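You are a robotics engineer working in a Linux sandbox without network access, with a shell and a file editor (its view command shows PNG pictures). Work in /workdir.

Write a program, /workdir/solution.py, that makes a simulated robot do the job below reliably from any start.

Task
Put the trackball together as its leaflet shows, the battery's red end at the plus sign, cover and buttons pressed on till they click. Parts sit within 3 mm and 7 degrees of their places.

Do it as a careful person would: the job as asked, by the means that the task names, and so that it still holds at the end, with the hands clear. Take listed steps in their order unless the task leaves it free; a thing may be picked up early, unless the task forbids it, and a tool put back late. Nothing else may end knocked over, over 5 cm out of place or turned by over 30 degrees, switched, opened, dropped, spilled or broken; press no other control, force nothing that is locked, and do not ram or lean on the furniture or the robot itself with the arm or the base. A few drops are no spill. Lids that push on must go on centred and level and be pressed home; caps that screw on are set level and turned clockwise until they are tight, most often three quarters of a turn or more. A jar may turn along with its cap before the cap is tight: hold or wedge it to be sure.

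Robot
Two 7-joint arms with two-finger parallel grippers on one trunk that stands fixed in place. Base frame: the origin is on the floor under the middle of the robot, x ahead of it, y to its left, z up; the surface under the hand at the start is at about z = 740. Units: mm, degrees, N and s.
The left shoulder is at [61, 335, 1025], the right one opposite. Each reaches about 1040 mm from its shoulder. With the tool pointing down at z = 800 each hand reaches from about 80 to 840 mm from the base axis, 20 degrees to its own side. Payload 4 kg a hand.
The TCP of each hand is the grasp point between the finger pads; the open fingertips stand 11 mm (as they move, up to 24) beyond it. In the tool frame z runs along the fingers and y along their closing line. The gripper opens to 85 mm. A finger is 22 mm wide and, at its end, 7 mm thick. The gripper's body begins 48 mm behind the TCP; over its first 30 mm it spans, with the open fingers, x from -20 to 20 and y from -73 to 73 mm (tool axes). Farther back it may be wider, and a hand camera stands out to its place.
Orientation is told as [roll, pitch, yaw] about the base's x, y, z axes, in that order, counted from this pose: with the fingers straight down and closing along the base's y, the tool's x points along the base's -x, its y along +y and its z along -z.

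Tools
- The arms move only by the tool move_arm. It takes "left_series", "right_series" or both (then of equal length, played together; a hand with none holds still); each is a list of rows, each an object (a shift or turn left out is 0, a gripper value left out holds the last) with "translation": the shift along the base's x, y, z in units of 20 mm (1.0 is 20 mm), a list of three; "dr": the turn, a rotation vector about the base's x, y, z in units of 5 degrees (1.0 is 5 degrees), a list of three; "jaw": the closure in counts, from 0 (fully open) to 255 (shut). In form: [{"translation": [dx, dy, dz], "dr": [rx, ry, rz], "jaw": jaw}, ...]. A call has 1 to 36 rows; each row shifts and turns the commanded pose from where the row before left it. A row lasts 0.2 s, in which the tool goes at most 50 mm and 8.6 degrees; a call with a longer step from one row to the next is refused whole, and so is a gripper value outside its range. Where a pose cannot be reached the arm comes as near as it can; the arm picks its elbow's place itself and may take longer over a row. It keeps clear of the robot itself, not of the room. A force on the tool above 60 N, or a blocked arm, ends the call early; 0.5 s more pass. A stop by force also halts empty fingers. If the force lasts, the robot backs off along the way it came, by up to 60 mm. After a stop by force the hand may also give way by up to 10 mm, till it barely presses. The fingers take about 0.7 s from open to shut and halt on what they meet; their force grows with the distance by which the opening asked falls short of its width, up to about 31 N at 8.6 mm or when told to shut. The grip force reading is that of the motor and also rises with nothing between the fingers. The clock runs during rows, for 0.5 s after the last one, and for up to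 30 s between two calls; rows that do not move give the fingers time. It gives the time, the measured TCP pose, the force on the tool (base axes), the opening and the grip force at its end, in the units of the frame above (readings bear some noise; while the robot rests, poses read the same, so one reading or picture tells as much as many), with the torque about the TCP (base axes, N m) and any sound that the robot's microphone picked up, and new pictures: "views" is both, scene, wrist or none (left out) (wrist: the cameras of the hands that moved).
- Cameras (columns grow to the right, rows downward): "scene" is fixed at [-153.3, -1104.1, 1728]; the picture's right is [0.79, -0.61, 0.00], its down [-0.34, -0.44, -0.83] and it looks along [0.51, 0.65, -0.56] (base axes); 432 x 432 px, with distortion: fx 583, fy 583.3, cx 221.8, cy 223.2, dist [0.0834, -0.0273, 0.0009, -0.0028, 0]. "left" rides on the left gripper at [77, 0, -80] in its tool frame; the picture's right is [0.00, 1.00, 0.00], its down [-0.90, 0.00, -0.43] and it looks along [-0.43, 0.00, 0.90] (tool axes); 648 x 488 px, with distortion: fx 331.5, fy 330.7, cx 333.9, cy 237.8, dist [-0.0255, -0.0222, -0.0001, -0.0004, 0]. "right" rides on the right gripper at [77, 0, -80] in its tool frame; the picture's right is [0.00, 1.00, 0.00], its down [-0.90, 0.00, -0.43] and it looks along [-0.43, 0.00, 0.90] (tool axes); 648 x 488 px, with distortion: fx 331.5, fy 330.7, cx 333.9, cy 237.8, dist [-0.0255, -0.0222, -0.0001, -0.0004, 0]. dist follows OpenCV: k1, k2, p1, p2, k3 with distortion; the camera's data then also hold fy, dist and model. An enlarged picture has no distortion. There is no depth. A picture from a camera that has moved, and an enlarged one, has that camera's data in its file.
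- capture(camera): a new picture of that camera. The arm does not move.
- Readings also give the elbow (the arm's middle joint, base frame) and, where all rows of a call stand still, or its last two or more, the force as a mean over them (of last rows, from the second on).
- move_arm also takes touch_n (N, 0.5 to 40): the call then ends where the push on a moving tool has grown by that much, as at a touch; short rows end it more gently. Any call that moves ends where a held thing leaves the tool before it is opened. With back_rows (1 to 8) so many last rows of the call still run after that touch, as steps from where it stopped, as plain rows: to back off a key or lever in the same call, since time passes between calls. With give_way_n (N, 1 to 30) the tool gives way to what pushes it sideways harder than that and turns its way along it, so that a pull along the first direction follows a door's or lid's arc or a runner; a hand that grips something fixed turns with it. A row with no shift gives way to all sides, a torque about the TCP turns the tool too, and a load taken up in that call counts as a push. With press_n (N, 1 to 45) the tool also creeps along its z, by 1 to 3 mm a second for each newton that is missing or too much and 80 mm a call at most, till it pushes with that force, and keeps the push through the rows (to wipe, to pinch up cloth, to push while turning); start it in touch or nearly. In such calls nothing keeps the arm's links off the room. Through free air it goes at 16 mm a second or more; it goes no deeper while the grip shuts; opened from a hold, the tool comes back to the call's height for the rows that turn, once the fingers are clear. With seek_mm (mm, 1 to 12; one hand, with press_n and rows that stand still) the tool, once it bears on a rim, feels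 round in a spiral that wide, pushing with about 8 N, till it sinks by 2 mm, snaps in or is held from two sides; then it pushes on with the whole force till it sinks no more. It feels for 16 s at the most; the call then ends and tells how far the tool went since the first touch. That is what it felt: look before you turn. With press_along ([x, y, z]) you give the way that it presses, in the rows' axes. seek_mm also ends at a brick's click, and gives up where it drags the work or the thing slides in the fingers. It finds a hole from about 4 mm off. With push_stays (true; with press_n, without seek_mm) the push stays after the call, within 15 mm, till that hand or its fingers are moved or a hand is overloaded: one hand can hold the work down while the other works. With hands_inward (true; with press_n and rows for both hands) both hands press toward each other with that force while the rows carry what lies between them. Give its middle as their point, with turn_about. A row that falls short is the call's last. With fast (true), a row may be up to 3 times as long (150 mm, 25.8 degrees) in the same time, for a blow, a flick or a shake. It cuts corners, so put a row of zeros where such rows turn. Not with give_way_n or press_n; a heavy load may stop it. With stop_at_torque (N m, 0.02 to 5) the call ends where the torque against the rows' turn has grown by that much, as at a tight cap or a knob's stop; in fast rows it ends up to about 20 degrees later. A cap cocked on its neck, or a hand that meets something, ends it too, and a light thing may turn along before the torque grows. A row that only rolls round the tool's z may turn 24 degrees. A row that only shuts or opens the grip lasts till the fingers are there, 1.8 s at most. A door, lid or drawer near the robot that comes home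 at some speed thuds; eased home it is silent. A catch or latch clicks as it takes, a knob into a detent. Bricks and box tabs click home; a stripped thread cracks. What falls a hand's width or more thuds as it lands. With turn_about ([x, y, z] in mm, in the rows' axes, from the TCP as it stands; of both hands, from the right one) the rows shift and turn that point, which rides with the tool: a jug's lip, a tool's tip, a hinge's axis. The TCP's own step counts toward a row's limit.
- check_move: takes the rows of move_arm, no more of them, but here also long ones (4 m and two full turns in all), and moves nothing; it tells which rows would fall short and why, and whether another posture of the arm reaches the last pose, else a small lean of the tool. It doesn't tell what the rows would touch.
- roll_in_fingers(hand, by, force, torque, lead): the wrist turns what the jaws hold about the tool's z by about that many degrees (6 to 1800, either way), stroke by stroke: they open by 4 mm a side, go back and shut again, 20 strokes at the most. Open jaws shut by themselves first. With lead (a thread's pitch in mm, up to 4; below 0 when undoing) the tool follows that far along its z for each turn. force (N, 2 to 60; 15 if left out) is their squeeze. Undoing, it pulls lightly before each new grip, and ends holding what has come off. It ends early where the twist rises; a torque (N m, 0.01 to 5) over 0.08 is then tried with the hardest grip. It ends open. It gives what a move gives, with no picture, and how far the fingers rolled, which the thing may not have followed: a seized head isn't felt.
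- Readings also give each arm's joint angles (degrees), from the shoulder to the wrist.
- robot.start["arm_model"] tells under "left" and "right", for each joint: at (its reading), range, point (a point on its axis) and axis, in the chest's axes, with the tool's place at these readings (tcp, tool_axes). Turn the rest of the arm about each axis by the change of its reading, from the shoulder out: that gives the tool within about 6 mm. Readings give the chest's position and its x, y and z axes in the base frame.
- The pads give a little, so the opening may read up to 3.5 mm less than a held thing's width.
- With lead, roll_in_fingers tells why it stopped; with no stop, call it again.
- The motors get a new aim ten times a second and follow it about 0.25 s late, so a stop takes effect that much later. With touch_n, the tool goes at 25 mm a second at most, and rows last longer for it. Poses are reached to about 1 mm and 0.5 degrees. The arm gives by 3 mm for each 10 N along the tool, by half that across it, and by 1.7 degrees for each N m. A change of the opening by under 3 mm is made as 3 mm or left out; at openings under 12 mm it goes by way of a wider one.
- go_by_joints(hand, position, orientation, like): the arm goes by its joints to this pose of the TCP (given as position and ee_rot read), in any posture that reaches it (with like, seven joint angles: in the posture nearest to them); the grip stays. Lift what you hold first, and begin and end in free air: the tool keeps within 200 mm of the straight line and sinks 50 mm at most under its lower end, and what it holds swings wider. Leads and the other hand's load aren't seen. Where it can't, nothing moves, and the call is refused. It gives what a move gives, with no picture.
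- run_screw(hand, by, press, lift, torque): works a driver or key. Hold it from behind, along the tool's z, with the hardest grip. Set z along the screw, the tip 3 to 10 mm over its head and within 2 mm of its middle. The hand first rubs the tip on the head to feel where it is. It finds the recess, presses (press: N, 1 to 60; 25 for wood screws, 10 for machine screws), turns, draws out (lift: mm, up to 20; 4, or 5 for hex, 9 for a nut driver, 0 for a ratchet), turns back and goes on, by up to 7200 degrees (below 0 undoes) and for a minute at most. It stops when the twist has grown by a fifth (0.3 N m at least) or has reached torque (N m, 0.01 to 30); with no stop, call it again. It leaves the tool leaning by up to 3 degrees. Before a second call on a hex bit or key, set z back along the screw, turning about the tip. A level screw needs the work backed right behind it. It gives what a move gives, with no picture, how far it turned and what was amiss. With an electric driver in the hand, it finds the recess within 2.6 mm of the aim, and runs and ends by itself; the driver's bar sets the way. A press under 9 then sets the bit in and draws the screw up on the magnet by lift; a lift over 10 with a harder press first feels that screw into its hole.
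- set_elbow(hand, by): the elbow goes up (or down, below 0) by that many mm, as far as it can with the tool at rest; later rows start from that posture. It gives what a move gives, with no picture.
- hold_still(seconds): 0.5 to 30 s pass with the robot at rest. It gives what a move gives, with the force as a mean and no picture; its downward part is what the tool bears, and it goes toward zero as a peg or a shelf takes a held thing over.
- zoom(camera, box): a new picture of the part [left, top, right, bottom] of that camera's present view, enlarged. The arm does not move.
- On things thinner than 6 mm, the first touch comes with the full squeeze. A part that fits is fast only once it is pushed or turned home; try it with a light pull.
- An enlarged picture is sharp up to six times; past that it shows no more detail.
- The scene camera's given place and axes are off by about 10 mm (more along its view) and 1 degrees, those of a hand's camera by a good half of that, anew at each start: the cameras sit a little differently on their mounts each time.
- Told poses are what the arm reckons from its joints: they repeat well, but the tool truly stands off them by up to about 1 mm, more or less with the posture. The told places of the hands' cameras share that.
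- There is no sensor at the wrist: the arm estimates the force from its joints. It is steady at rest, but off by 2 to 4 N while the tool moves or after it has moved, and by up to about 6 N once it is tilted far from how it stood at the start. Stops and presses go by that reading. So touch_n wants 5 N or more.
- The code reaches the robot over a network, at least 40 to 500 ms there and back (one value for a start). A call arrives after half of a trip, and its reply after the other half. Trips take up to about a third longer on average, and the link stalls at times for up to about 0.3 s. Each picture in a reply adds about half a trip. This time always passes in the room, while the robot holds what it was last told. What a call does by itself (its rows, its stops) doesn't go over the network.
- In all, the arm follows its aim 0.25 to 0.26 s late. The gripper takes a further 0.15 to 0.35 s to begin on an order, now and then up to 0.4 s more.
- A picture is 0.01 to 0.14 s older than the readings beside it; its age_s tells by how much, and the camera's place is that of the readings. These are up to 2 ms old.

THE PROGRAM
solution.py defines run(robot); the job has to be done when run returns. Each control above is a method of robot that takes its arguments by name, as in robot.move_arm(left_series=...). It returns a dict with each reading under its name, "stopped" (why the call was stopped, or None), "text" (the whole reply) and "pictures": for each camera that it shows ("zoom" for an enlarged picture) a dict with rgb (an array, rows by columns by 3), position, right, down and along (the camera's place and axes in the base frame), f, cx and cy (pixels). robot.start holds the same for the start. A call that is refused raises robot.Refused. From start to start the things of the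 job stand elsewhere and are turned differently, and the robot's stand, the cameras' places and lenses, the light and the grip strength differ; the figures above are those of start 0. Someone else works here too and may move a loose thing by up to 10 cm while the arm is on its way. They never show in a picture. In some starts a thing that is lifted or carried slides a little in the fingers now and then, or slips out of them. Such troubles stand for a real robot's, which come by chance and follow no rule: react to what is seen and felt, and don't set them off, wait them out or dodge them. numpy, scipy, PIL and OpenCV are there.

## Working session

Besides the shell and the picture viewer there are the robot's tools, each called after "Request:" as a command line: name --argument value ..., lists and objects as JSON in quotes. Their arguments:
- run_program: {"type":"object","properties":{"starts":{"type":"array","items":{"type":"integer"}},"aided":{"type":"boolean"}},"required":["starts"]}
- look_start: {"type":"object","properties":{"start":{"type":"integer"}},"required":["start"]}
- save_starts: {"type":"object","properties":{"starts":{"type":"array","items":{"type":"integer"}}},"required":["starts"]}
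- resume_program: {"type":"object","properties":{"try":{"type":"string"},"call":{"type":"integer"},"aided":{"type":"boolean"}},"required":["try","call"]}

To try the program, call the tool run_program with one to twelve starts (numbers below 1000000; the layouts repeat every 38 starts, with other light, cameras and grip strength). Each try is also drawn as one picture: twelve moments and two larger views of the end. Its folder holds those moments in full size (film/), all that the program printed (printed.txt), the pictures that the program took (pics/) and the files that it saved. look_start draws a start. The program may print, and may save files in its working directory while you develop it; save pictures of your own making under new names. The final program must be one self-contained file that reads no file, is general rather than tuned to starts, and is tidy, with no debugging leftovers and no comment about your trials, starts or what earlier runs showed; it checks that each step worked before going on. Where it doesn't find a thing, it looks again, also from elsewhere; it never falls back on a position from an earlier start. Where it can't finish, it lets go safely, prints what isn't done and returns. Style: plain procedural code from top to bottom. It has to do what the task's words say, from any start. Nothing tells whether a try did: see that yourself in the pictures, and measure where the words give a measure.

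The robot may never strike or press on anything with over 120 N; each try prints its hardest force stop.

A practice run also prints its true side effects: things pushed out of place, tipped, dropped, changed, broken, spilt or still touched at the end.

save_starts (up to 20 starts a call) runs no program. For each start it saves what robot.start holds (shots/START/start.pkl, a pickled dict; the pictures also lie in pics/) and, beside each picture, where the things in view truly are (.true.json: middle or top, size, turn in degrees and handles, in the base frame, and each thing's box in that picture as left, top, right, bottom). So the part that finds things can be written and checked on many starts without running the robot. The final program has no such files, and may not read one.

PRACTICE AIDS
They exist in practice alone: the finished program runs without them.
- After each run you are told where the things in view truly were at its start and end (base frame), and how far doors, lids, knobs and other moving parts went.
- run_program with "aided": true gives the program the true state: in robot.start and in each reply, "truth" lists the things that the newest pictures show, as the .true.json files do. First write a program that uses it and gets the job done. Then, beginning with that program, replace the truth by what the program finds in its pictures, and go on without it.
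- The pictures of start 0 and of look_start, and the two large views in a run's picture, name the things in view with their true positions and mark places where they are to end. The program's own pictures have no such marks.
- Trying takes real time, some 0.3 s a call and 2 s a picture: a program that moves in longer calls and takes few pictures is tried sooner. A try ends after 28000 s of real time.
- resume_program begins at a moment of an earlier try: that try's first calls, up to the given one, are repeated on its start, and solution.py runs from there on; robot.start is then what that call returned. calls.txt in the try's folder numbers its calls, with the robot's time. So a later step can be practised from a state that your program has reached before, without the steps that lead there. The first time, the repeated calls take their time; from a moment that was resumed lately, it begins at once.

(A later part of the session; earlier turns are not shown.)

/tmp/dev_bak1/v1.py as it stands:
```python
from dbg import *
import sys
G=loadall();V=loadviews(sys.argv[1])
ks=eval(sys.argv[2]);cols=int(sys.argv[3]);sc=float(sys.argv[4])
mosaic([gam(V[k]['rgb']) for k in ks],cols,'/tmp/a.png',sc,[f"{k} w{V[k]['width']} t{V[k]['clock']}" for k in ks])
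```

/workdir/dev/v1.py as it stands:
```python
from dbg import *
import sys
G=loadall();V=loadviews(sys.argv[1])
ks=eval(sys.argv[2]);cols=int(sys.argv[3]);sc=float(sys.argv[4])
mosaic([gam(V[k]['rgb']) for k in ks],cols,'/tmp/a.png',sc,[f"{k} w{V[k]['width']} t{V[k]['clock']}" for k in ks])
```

```bash
cd /workdir/dev && for s in 0 22; do echo == $s; grep -B12 -A14 SETBACK ../runs/022_start$s/notes.txt | grep -v candidate | cut -c1-230; done; grep -B3 -A3 "MISS left" ../runs/022_start10/notes.txt | cut -c1-300
```

```text
== 0
 123.0 v21   inspect sensor 0.80 [[0.38 0.64]] ERR [-0.4  -0.17 -0.33] tilt true 0 est 0.6
 123.0 v21 PLAN battery left 50 [-5.16 -5.   -0.  ] [90. -5.  0.] [-0.   -0.   17.16] 3.40 True
 137.6 v22   track battery 1 [ 1.39 -1.2  -3.06  0.51 -0.04  0.23] 0.85 [ 0.51 -0.47 -0.94 -0.51  0.05 -0.32] 0.87
 139.4 v23   track battery 1 [-1.01  1.94  3.1   0.73 -0.06  0.51] 1.00 [-0.6   0.01  0.9  -0.73  0.06 -0.43] 1.00
 139.4 v23   track battery 2 [-0.23  0.07 -0.06  1.09 -0.09  0.62] 0.89 [ 0.02 -0.04  0.06 -1.09  0.09 -0.3 ] 0.88
 139.4 v23   pick at [737.31  30.95 751.1 ] -94.85 open 64 [([737.0, 30.0, 751.0], -95.0, 0)]
 142.9 v23   down [-0.1  -0.36 -0.21  0.18 -0.2  -0.  ]
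 144.9 v23   closed 50.40
 146.6 v23   set down [576.  32. 747.]
 149.9 v24     held try [ 0.45  0.18  0.07 -0.    0.    0.04] 1.00
 149.9 v24   held [ 0.45  0.18  0.07 -0.    0.    0.04] 1.00 ERR [-0.29  0.53  0.14] tilt true 0 est 0.1
 153.3 v24     [move_arm] ["stopped in row 5 (left hand): the force on the tool changed by as much as was asked; the commanded pose now lies on the row's line, as far along as the tool got"]
 156.5 v24 SETBACK battery
 156.5 v24 PLAN battery right 14 [ 0.21 -0.17  0.  ] [-85.68  -0.     0.  ] [ 0.    0.   20.49] 0.40 None
 169.6 v25   track battery 1 [-0.51 -0.37 -0.96  0.   -0.55 -0.15] 1.00 [-0.12  0.04  0.73 -0.    0.71  0.1 ] 0.99
 171.4 v26   track battery 1 [ 0.45 -0.37 -0.59 -0.    0.07  0.1 ] 0.95 [-0.31  0.05  0.59  0.   -0.07 -0.02] 0.96
 171.4 v26   track battery 2 [-0.14  0.1   0.24 -0.    0.76 -0.03] 0.93 [ 0.07 -0.03 -0.24  0.   -0.76  0.09] 0.90
 171.4 v26   pick at [575.33  31.46 747.1 ] 0.31 open 28 [([576.0, 31.0, 747.0], 0.0, 0)]
 175.1 v26   down [ 0.22 -0.14  0.67 -0.11 -0.12 -0.02]
 176.8 v26   closed 13.90
 181.2 v27     held try [ 0.06  0.31  0.02  0.    0.03 -0.22] 0.96
 181.2 v27   held [ 0.06  0.31  0.02  0.    0.03 -0.22] 0.96 ERR [-0.02  0.06  0.62] tilt true 1 est 0.2
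 181.2 v28   base [-0.05 -0.44  0.   -0.01 -0.01  0.06] 0.97 105
 182.9 v29     held try [ 0.9   0.13  0.09  0.    0.08 -0.33] 0.72
 182.9 v29     held try [ 0.46 -0.1   1.    0.    0.77  0.13] 0.74
 182.9 v29   held [-0.95 -0.05  3.38  0.   -2.54 -0.  ] 0.87 ERR [-0.39 -1.07 -1.65] tilt true 1 est 2.7
 182.9 v30   base [-0.01  0.    0.09  0.01 -0.02 -0.06] 0.97 109
--
 270.8 v48     press [-2.  -1.6  6.4] [ 0.97  0.06 -0.89]
 271.9 v48     press [-2.1 -2.2 11.7] [ 0.97  0.06 -0.99]
 273.0 v48     press [-4.3 -3.3 18.1] [ 1.07  0.06 -1.09]
 274.1 v48     [move_arm] ['heard: snap']
 274.1 v48     press [-6.  -4.8 22.8] [ 0.87 -0.24 -2.19]
 280.7 v50   base [ 0.12  0.07 -0.29  0.04  0.    0.  ] 0.99 206
 280.7 v50   inspect cover 0.99 [[0.27 0.4 ]] ERR [-0.41  0.33 -0.03] tilt true 0 est 0.1
 280.7 v50   still cup 0.93 (0.4705578556936305, 0.7613587763149721)
 280.7 v50 PLAN button right 20 [95.15 -3.07 -8.36] [-175.64    0.      0.  ] [ 0.    0.   39.34] 2.58 None
 289.8 v51   track button 1 [-0.14 -1.15 -0.27 -2.46 -0.83 -0.71] 1.00 [ 0.04  0.1  -0.28 -0.   -0.   -0.03] 1.00
 291.8 v52   track button 1 [-0.71 -2.55  2.54 -3.68  0.14 -0.71] 1.00 [ 0.43  0.77 -1.98  0.    0.   -0.37] 0.85
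 291.8 v52   track button 2 [-1.59  1.81 -1.6   3.45  6.35  1.3 ] 1.00 [-0.76 -0.4   0.6  -0.99  2.42 -0.  ] 0.99
 291.8 v52 SETBACK button
 291.8 v52 PLAN button right 20 [94.76 -0.   -0.  ] [-175.64    0.      0.  ] [ 0.    0.   39.34] 2.42 None
 298.1 v53   track button 1 [-0.13 -0.03 -0.39 -0.22 -0.29 -0.29] 1.00 [-0.11  0.03  0.39  0.22  0.29  0.05] 1.00
 300.7 v54   track button 1 [ 0.8   0.01  0.47  0.4  -1.83 -0.01] 1.00 [-0.63  0.13 -0.47 -0.4   1.83 -0.  ] 0.99
 300.7 v54   track button 2 [ 0.75  0.19 -0.    0.89 -2.41  0.01] 0.99 [-0.83 -0.25  0.   -0.9   2.41  0.11] 0.99
 300.7 v54   pick at [ 594.97 -229.99  740.  ] 94.63 open 34 [([661.0, -213.0, 758.0], -90.0, 0), ([596.0, -230.0, 751.0], 5.0, 0)]
 304.4 v54   down [ 0.12  0.3  -0.63 -0.2  -0.2  -0.08]
 305.9 v54   closed 19.90
 310.9 v55     held try [ 0.24  0.33 -0.05  0.02 -0.12  0.54] 0.78
 310.9 v55   held [ 0.24  0.33 -0.05  0.02 -0.12  0.54] 0.78 ERR [-0.24 -0.02  0.26] tilt true 0 est 0.3
 310.9 v56   base [-0.1   0.11  0.07  0.01 -0.   -0.23] 0.68 50
 312.8 v57     held try [ 0.05 -0.12 -0.06 -0.01 -0.07  0.14] 0.88
 312.8 v57   held [ 0.05 -0.12 -0.06 -0.01 -0.07  0.14] 0.88 ERR [-0.02  0.01  0.43] tilt true 1 est 0.2
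 312.8 v58   base [-0.16 -0.22 -0.01  0.01 -0.02 -0.26] 0.83 81
 314.4 v58     above [ 0.54  0.33 11.11 -0.11  0.51  0.16]
== 22
 102.4 v19     [move_arm] ["stopped in row 4 (left hand): the force on the tool changed by as much as was asked; the commanded pose now lies on the row's line, as far along as the tool got"]
 102.4 v19   lowered (0, 0) [ 0.04  0.59  0.66 -0.22 -0.08 -0.11] fall 0.00 [0.1 1.4 0.2]
 112.5 v21   base [ 0.17 -0.08 -0.22 -0.03  0.02 -0.35] 0.93 358
 112.5 v21   inspect sensor 0.65 [[0.63 1.01]] ERR [-0.13  0.87  0.61] tilt true 0 est 1.0
 112.5 v21 PLAN battery left 14 [169.09  -0.01   0.  ] [88.4 -0.   0. ] [ 0.   -0.   20.49] 0.49 None
 116.1 v22   track battery 1 [-2.11 -0.04 -1.79 -0.09 -0.38 -4.75] 1.00 [ 0.06  0.18  1.78  0.1   0.37 -0.47] 0.88
 118.3 v23   track battery 1 [-1.26  0.   -2.87  0.24  0.85  0.5 ] 0.78 [ 1.58 -0.45  2.87 -0.24 -0.85  0.05] 0.78
 118.3 v23   track battery 2 [-0.41  0.17 -0.92 -0.09 -0.34 -0.03] 0.88 [ 0.19  0.08  0.92  0.1   0.34 -0.29] 0.80
 118.3 v23   pick at [688.71 307.91 747.1 ] -15.91 open 28 [([689.0, 307.0, 747.0], -16.0, 0)]
 122.5 v23   down [ 0.33 -0.07  0.06 -0.32 -0.19  0.18]
 124.1 v23   closed 14.00
 125.9 v23     [move_arm] ['stopped in row 4 (left hand): the held thing left the tool; the commanded pose is now the measured one']
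 127.2 v23 SETBACK battery
 157.8 v32   base [ 0.29 -0.14 -0.89 -0.05  0.12 -0.33] 0.84 910
 157.8 v32 base [648.52 140.15 740.  ] -91.38 leaflet [[738.  98.]]
  85.4 v15   down [-0.44 -0.11 -0.85 -0.08 -0.42  0.1 ]
  87.1 v15   closed 24.00
  91.0 v15     [move_arm] ['stopped in row 7 (left hand): the held thing left the tool; the commanded pose is now the measured one']
  91.0 v15   MISS left [ 95.91 -19.27  -0.4    0.45  -0.11  83.67] [ 39.1  48.6  28.6  83.6 -26.4  55.   -7.7]
  91.0 v15 SETBACK sensor
 123.7 v24   candidate [630.86  94.5  739.98] [ 0. -0.  1.] 0.87 1406 0.90
 123.7 v24   base [ 0.04  0.02 -0.32 -0.05  0.08  0.03] 0.88 1417
```

```bash
cd /workdir/dev && for s in 0 13 10 22; do echo == $s; grep -E "above|lowered|PLAN" ../runs/022_start$s/notes.txt | cut -c1-130; done
```

```text
== 0
  72.5 v13 PLAN sensor right 24 [83.49  0.    0.  ] [-85.92  -0.     0.  ] [ 0.    0.   27.15] 1.33 None
 113.7 v19     above [-0.3   0.13 13.99 -0.13  0.14  0.03]
 115.6 v19   lowered (0, 0) [-0.4   0.03 -0.11  0.11 -0.35  0.13] fall 0.00 [-1.3  0.2  1.1]
 123.0 v21 PLAN battery left 50 [-5.16 -5.   -0.  ] [90. -5.  0.] [-0.   -0.   17.16] 3.40 True
 156.5 v24 PLAN battery right 14 [ 0.21 -0.17  0.  ] [-85.68  -0.     0.  ] [ 0.    0.   20.49] 0.40 None
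 184.7 v30     above [ 0.18  0.62 18.02 -0.24  0.37  0.23]
 185.6 v30     above [ 0.18 -0.48 18.32  0.18 -0.   -0.28]
 186.5 v30     above [ 0.08  1.02 18.42  0.18 -0.    0.32]
 189.1 v30   lowered (0, 0) [-0.12 -0.88 -0.78 -0.19 -0.33 -0.19] fall 0.00 [-0.4  0.3  0.4]
 196.9 v32 PLAN cup right 52 [-137.05    5.     -0.  ] [-85.71   5.    -0.  ] [-0.78  0.   24.76] 0.49 None
 216.3 v38     above [-0.52  0.15 11.3   0.28  0.13  0.06]
 217.2 v38     above [ 0.18 -0.65  9.8   0.29  0.03  0.05]
 218.1 v38     above [ 0.08  0.85 11.1  -0.41 -0.02  0.05]
 220.1 v38   lowered (0, 0) [-0.32  0.05  0.2   0.01 -0.29  0.01] fall 0.00 [-0.6  1.4  1.8]
 228.7 v40 PLAN cover right 38 [94.18  0.   -0.  ] [-85.7  -0.    0. ] [ 0.    0.   33.94] 0.33 None
 253.3 v46     above [ 0.02 -0.41 17.97  0.24 -0.09 -0.18]
 255.3 v46   lowered (0, 0) [ 0.52  0.29  0.87  0.23  0.01 -0.18] fall 0.00 [0.9 0.3 1.9]
 280.7 v50 PLAN button right 20 [95.15 -3.07 -8.36] [-175.64    0.      0.  ] [ 0.    0.   39.34] 2.58 None
 291.8 v52 PLAN button right 20 [94.76 -0.   -0.  ] [-175.64    0.      0.  ] [ 0.    0.   39.34] 2.42 None
 314.4 v58     above [ 0.54  0.33 11.11 -0.11  0.51  0.16]
 315.3 v58     above [ 0.24  0.13 11.11 -0.04 -0.29  0.16]
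 316.4 v58   lowered (0, 0) [ 0.44 -0.17  5.21  0.34 -0.06 -0.24] fall 5.50 [ 0.1 -1.1  1.5]
 340.6 v62 PLAN button right 52 [-90.9  -0.   -0. ] [94.39 -0.    0.  ] [ 0.  -0.  31.8] 3.07 None
 363.2 v68     above [ 0.29 -0.17 11.52 -0.04  0.29 -0.01]
 365.1 v68   lowered (0, 0) [-0.11  0.43  1.82 -0.3  -0.13 -0.01] fall 0.00 [ 0.2 -0.5  1.3]
 388.9 v72 PLAN ball right 44 [180.  -0.   0.] [-85.65  -0.     0.  ] [-0.    0.   16.14] 0.40 None
 407.3 v76     above [-0.49 -0.22 17.36  0.36  0.24 -0.06]
 408.3 v76     above [ 0.01  0.28 17.06 -0.44  0.18  0.04]
 409.8 v76   lowered (0, 0) [ 0.11  0.18  1.16 -0.01 -0.19  0.04] fall 1.00 [0.5 1.1 0.4]
== 13
  59.4 v13 PLAN sensor left 24 [41.43  0.   -0.  ] [-178.21    0.      0.  ] [ 0.    0.   27.15] 1.35 None
 102.9 v19     above [-0.42  0.18 13.76 -0.2   0.25  0.32]
 103.8 v19     above [ 0.28 -0.32 14.16  0.41 -0.14 -0.28]
 104.9 v19   lowered (0, 0) [-0.02 -0.02  3.96 -0.2   0.25  0.22] fall 5.00 [ 0.3 -0.4  0.7]
 112.1 v21 PLAN battery left 14 [167.91  -5.     0.  ] [ 1.62 -5.   -0.  ] [-0.    0.   22.19] 0.77 None
 132.7 v27     above [ 0.23 -0.05 18.74  0.03 -0.13  0.2 ]
 135.4 v27   lowered (0, 0) [ 0.43  0.55 -0.16 -0.07 -0.13 -0.11] fall 0.00 [ 1.6 -1.9  0.6]
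 142.7 v29 PLAN cup left 52 [-150.89    0.      0.  ] [-178.19   -0.      0.  ] [ 0.   0.  24.8] 0.01 None
 163.8 v35     above [-0.08  0.96  9.76  0.08 -0.28  0.18]
 164.7 v35     above [ 0.62 -0.14 10.86 -0.14  0.21  0.18]
 165.6 v35     above [-0.78 -0.24 10.76  0.07 -0.18 -0.32]
 167.1 v35   lowered (0, 0) [-0.08 -0.64  0.96 -0.03  0.02 -0.12] fall 0.00 [ 0.8 -0.2  2.9]
 174.2 v37 PLAN cover right 38 [-139.07   -5.     -0.  ] [ 1.65 -5.    0.  ] [ 1.74  0.   33.86] 1.56 None
 202.4 v43     above [-0.09  0.03 19.55 -0.19 -0.35 -0.02]
 204.5 v43   lowered (0, 0) [ 0.01  0.03  0.45  0.1  -0.14  0.01] fall 0.00 [-0.3 -0.6  0.8]
 231.8 v47 PLAN button left 20 [78.23  0.    0.  ] [91.77 -0.    0.  ] [ 0.    0.   39.34] 2.42 None
 261.4 v53     above [ 0.23  0.16 10.24 -0.33  0.11 -0.17]
 262.3 v53   lowered (0, 0) [-0.57 -0.54  5.84  0.38 -0.27 -0.17] fall 5.50 [-0.2 -0.7 -0.7]
 286.0 v57 PLAN button left 52 [75.62 10.   -0.  ] [-178.17   10.      0.  ] [-2.78 -0.   31.55] 5.19 None
 305.4 v63     above [ 0.36  0.57 10.98 -0.07  0.02  0.1 ]
 306.3 v63     above [ 0.26  0.27 10.98 -0.07  0.02  0.1 ]
 307.7 v63   lowered (0, 0) [-0.54  0.37  3.18 -0.07  0.02  0.1 ] fall 0.00 [-0.2 -0.7  1.3]
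 331.2 v67 PLAN ball right 44 [-150.   10.    0.] [-148.24   10.      0.  ] [-3.    0.   16.14] 1.84 None
 358.4 v71     above [ 0.12 -0.59 16.05 -0.06  0.14  0.05]
 359.4 v71     above [ 0.02 -0.09 18.65  0.08  0.11  0.07]
 360.9 v71   lowered (0, 0) [-0.08  0.11  1.35  0.03  0.2  -0.43] fall 2.00 [ 0.7 -0.5 -0.3]
== 10
  66.3 v13 PLAN sensor left 24 [138.22   0.     0.  ] [-91.87  -0.     0.  ] [ 0.    0.   27.15] 1.33 None
 123.7 v24 PLAN sensor left 24 [173.41   0.    -0.  ] [-91.84  -0.     0.  ] [ 0.    0.   27.15] 1.33 None
 161.7 v30     above [-0.56  0.12 13.91 -0.07  0.18  0.25]
 162.8 v30     above [ 0.84  0.62 12.91 -0.07  0.18  0.25]
 163.9 v30     above [ 0.24 -0.68 14.51  0.11 -0.43 -0.25]
 165.4 v30   lowered (0, 0) [ 0.64 -0.38 11.81  0.11 -0.33 -0.25] fall 0.00 [3.  1.8 1.7]
 166.7 v30     above [-0.76  0.45 13.51 -0.07  0.18  0.25]
 167.8 v30     above [-0.16 -0.95 15.11 -0.07  0.08 -0.25]
 168.8 v30     above [ 0.14  0.55 14.01 -0.07  0.08  0.25]
 170.2 v30   lowered (0, 0.9) [ 0.34  0.35 11.81 -0.07  0.08  0.25] fall 0.00 [ 2.1 -0.1 -1.3]
 171.3 v30     above [ 0.24  0.59 13.91  0.11 -0.43 -0.25]
 172.4 v30     above [-0.66 -0.81 14.21 -0.07  0.18 -0.25]
 173.7 v30     above [ 0.14  0.59 14.41 -0.07  0.08  0.25]
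 175.7 v30   lowered (0, -0.9) [ 0.84 -0.11  0.81 -0.07  0.08  0.25] fall 0.00 [0.  0.5 1.5]
 186.4 v32 PLAN battery left 14 [118.71   0.     0.  ] [-91.97  -0.     0.  ] [ 0.    0.   20.49] 0.40 None
 209.7 v38     above [ 0.07 -0.44 19.37 -0.06  0.04  0.34]
 211.7 v38   lowered (0, 0) [-0.03 -0.04  0.07  0.13 -0.36 -0.26] fall 0.00 [ 0.4 -0.9 -0.1]
 221.7 v40 PLAN cup left 52 [-148.83    0.     -0.  ] [-92.01  -0.     0.  ] [ 0.   0.  24.8] 0.00 None
 246.2 v46     above [ 0.43 -0.06 10.45  0.09  0.07  0.08]
 248.8 v46   lowered (0, 0) [-0.27 -0.06 -0.05  0.09  0.07  0.18] fall 0.00 [ 1.4 -0.2  0.3]
 259.1 v48 PLAN cover left 38 [-125.06   -0.      0.  ] [-92.01  -0.     0.  ] [-3.    0.   33.94] 1.72 None
 285.2 v54     above [ 0.6  -0.91 18.52 -0.28 -0.48 -0.08]
 286.3 v54     above [-1.2   0.09 18.22  0.04  0.22 -0.08]
 287.4 v54     above [ 0.5   0.49 18.52  0.04  0.22 -0.08]
 289.5 v54   lowered (0, 0) [ 0.4  -0.81  0.52  0.02 -0.28  0.42] fall 0.00 [ 0.1 -0.5  0. ]
 318.2 v58 PLAN button left 52 [ 31.01 -42.    -0.  ] [88.18 48.   -0.  ] [-5.89 -0.   26.5 ] 12.07 None
 343.6 v64     above [ 0.66 -0.03 11.39  0.26  0.05  0.01]
 344.7 v64     above [-0.34 -0.03  9.59 -0.14 -0.01 -0.02]
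 346.4 v64   lowered (0, 0) [-0.44 -0.13  0.09 -0.24 -0.07 -0.04] fall 0.00 [0.8 1.  1.4]
 372.9 v68 PLAN button right 52 [-118.89   42.      0.  ] [ 88.1 -48.    0. ] [ 5.89 -0.   26.5 ] 13.49 None
 408.7 v74     above [-0.51  0.09 10.54  0.07  0.02  0.06]
 409.8 v74     above [ 0.29  0.69 10.04  0.07  0.02  0.16]
 410.9 v74     above [-0.51 -0.31 11.34 -0.23 -0.12 -0.36]
 413.7 v74   lowered (0, 0) [ 0.39  0.59 -1.36 -0.03 -0.13  0.24] fall 0.00 [-2.  -2.   1.6]
== 22
  64.2 v13 PLAN sensor left 24 [82.73 -0.   -0.  ] [-91.31  -0.     0.  ] [ 0.    0.   27.15] 1.33 None
  98.5 v19     above [-0.46  0.39 14.06  0.48 -0.19  0.49]
  99.6 v19     above [ 0.44 -0.31 13.06 -0.23 -0.18 -0.11]
 100.6 v19     above [-0.56  0.29 13.96  0.18  0.21 -0.11]
 102.4 v19   lowered (0, 0) [ 0.04  0.59  0.66 -0.22 -0.08 -0.11] fall 0.00 [0.1 1.4 0.2]
 112.5 v21 PLAN battery left 14 [169.09  -0.01   0.  ] [88.4 -0.   0. ] [ 0.   -0.   20.49] 0.49 None
 157.8 v32 PLAN battery left 14 [161.56   0.     0.  ] [88.62 -0.    0.  ] [ 0.   -0.   20.49] 0.55 None
 201.5 v38     above [ 0.48  0.14 18.21  0.28 -0.09 -0.1 ]
 202.6 v38     above [-0.72 -0.26 19.21 -0.42 -0.17 -0.1 ]
 203.8 v38     above [-0.02  0.34 17.91 -0.11  0.23 -0.11]
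 206.7 v38   lowered (0, 0) [ 0.48  0.74 -2.39  0.58 -0.09  0.4 ] fall 0.00 [-2.2  3.2  1.9]
 215.6 v40 PLAN cup left 52 [-151.12   -0.     -0.  ] [-91.47  -0.     0.  ] [ 0.   0.  24.8] 0.00 None
 238.9 v46     above [ 0.17 -0.58 10.96  0.09 -0.13  0.31]
 240.1 v46     above [ 0.27  0.32 10.36 -0.3   0.18 -0.28]
 242.1 v46   lowered (0, 0) [-0.43  0.32  0.06  0.09 -0.13 -0.19] fall 0.00 [-1.4  0.   1.8]
 252.4 v48 PLAN cover left 38 [56.24 -0.   -0.  ] [-91.56  -0.     0.  ] [ 0.    0.   33.94] 0.33 None
 279.2 v54     above [-0.4   0.43 17.07 -0.1  -0.36 -0.03]
 280.3 v54     above [-0.2   0.73 18.77 -0.09  0.34 -0.03]
 281.4 v54     above [ 0.3  -0.27 19.07  0.31 -0.07 -0.03]
 283.4 v54   lowered (0, 0) [ 0.2   0.23  1.07 -0.1  -0.36 -0.03] fall 0.00 [-0.6  0.   1.3]
 313.2 v58 PLAN button left 20 [-176.76   -0.     -0.01] [178.63  -0.     0.  ] [12.    0.   39.34] 3.71 None
 340.1 v64     above [-0.09 -0.36 10.35  0.15 -0.2  -0.04]
 341.7 v64   lowered (0, 0) [-0.19  0.44  9.35  0.05 -0.3  -0.04] fall 4.50 [-1.5  0.7  1.5]
 342.7 v64     above [ 0.13  0.14 11.25  0.17  0.5  -0.04]
 345.0 v64   lowered (0, 0.9) [ 0.83  0.44  9.45 -0.15  0.01  0.06] fall 4.50 [-1.6  0.7  2.1]
 346.0 v64     above [-1.92 -1.06 11.35  0.15 -0.2  -0.04]
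 347.1 v64     above [ 1.68  0.74 11.95 -0.34  0.11 -0.04]
 348.1 v64     above [-1.32 -0.76 12.45  0.15 -0.3  -0.04]
 349.8 v64   lowered (0, -0.9) [ 0.68 -0.16  9.35  0.05 -0.3  -0.04] fall 4.50 [-2.3  0.4  2.1]
 356.0 v68     above [-0.28  0.86 10.16  0.09 -0.12  0.32]
 357.0 v68     above [ 0.62 -0.44 10.96 -0.2   0.29 -0.18]
 358.1 v68     above [ 0.42 -0.44 10.96 -0.2   0.29 -0.08]
 359.7 v68   lowered (0, 0) [-0.58 -0.14 10.26  0.19 -0.13 -0.18] fall 5.00 [-0.2  0.9  2. ]
 360.7 v68     above [ 0.04 -0.04 11.86  0.19 -0.12  0.42]
 362.3 v68   lowered (0, 0.9) [ 0.24  0.46 10.26 -0.2   0.19 -0.18] fall 5.00 [-0.6  0.7  0.2]
 363.4 v68     above [-0.41 -1.04 12.06  0.19 -0.12  0.32]
 364.5 v68     above [ 0.69 -0.24 12.76  0.19 -0.13 -0.18]
 365.5 v68     above [-0.01  0.86 13.16 -0.2   0.29 -0.18]
 367.2 v68   lowered (0, -0.9) [-0.71 -0.54 10.06 -0.11 -0.02  0.22] fall 5.00 [-0.9 -0.4  1.1]
 368.2 v68     above [-0.18  1.4  11.96 -0.01 -0.02  0.22]
 369.3 v68     above [ 0.52 -1.1  13.06 -0.01 -0.02 -0.38]
 370.3 v68     above [ 0.42  0.7  12.76 -0.01 -0.02  0.22]
 371.5 v68   lowered (-1.6, 0) [-0.38  0.1   4.76 -0.01 -0.02  0.22] fall 5.00 [-0.8 -0.7  1.7]
 396.6 v72 PLAN button left 52 [97.01 42.    0.  ] [-91.84 -48.     0.  ] [ 5.89 -0.   26.5 ] 12.85 None
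 425.3 v78     above [ 0.46 -0.36 11.22  0.01  0.04  0.16]
 426.3 v78     above [-0.44  0.64 10.02  0.01  0.04  0.26]
 427.4 v78     above [ 0.26 -0.36 10.42  0.01  0.04 -0.24]
 429.1 v78   lowered (0, 0) [ 0.56  0.64  2.22 -0.39 -0.1  -0.39] fall 0.00 [-2.   1.3  2. ]
 457.5 v82 PLAN ball left 44 [ 0. -0.  0.] [-91.69  -0.     0.  ] [-0.    0.   16.14] 0.84 None
 483.4 v86     above [ 0.49 -0.19 18.66 -0.07  0.36  0.13]
 484.7 v86     above [-0.21 -0.39 17.26 -0.09 -0.44  0.13]
 486.3 v86   lowered (0, 0) [ 0.49 -0.09  2.26 -0.08  0.16  0.13] fall 1.50 [-0.6  0.8  2.1]
```

```bash
cd /workdir/dev && python3 v1.py 022_start10 "[60,61,70,71,72,73]" 3 0.8 && cp /tmp/a.png /tmp/b.png && python3 v1.py 022_start0 "[26,28,29]" 3 0.8
```

```text
(no output)
```

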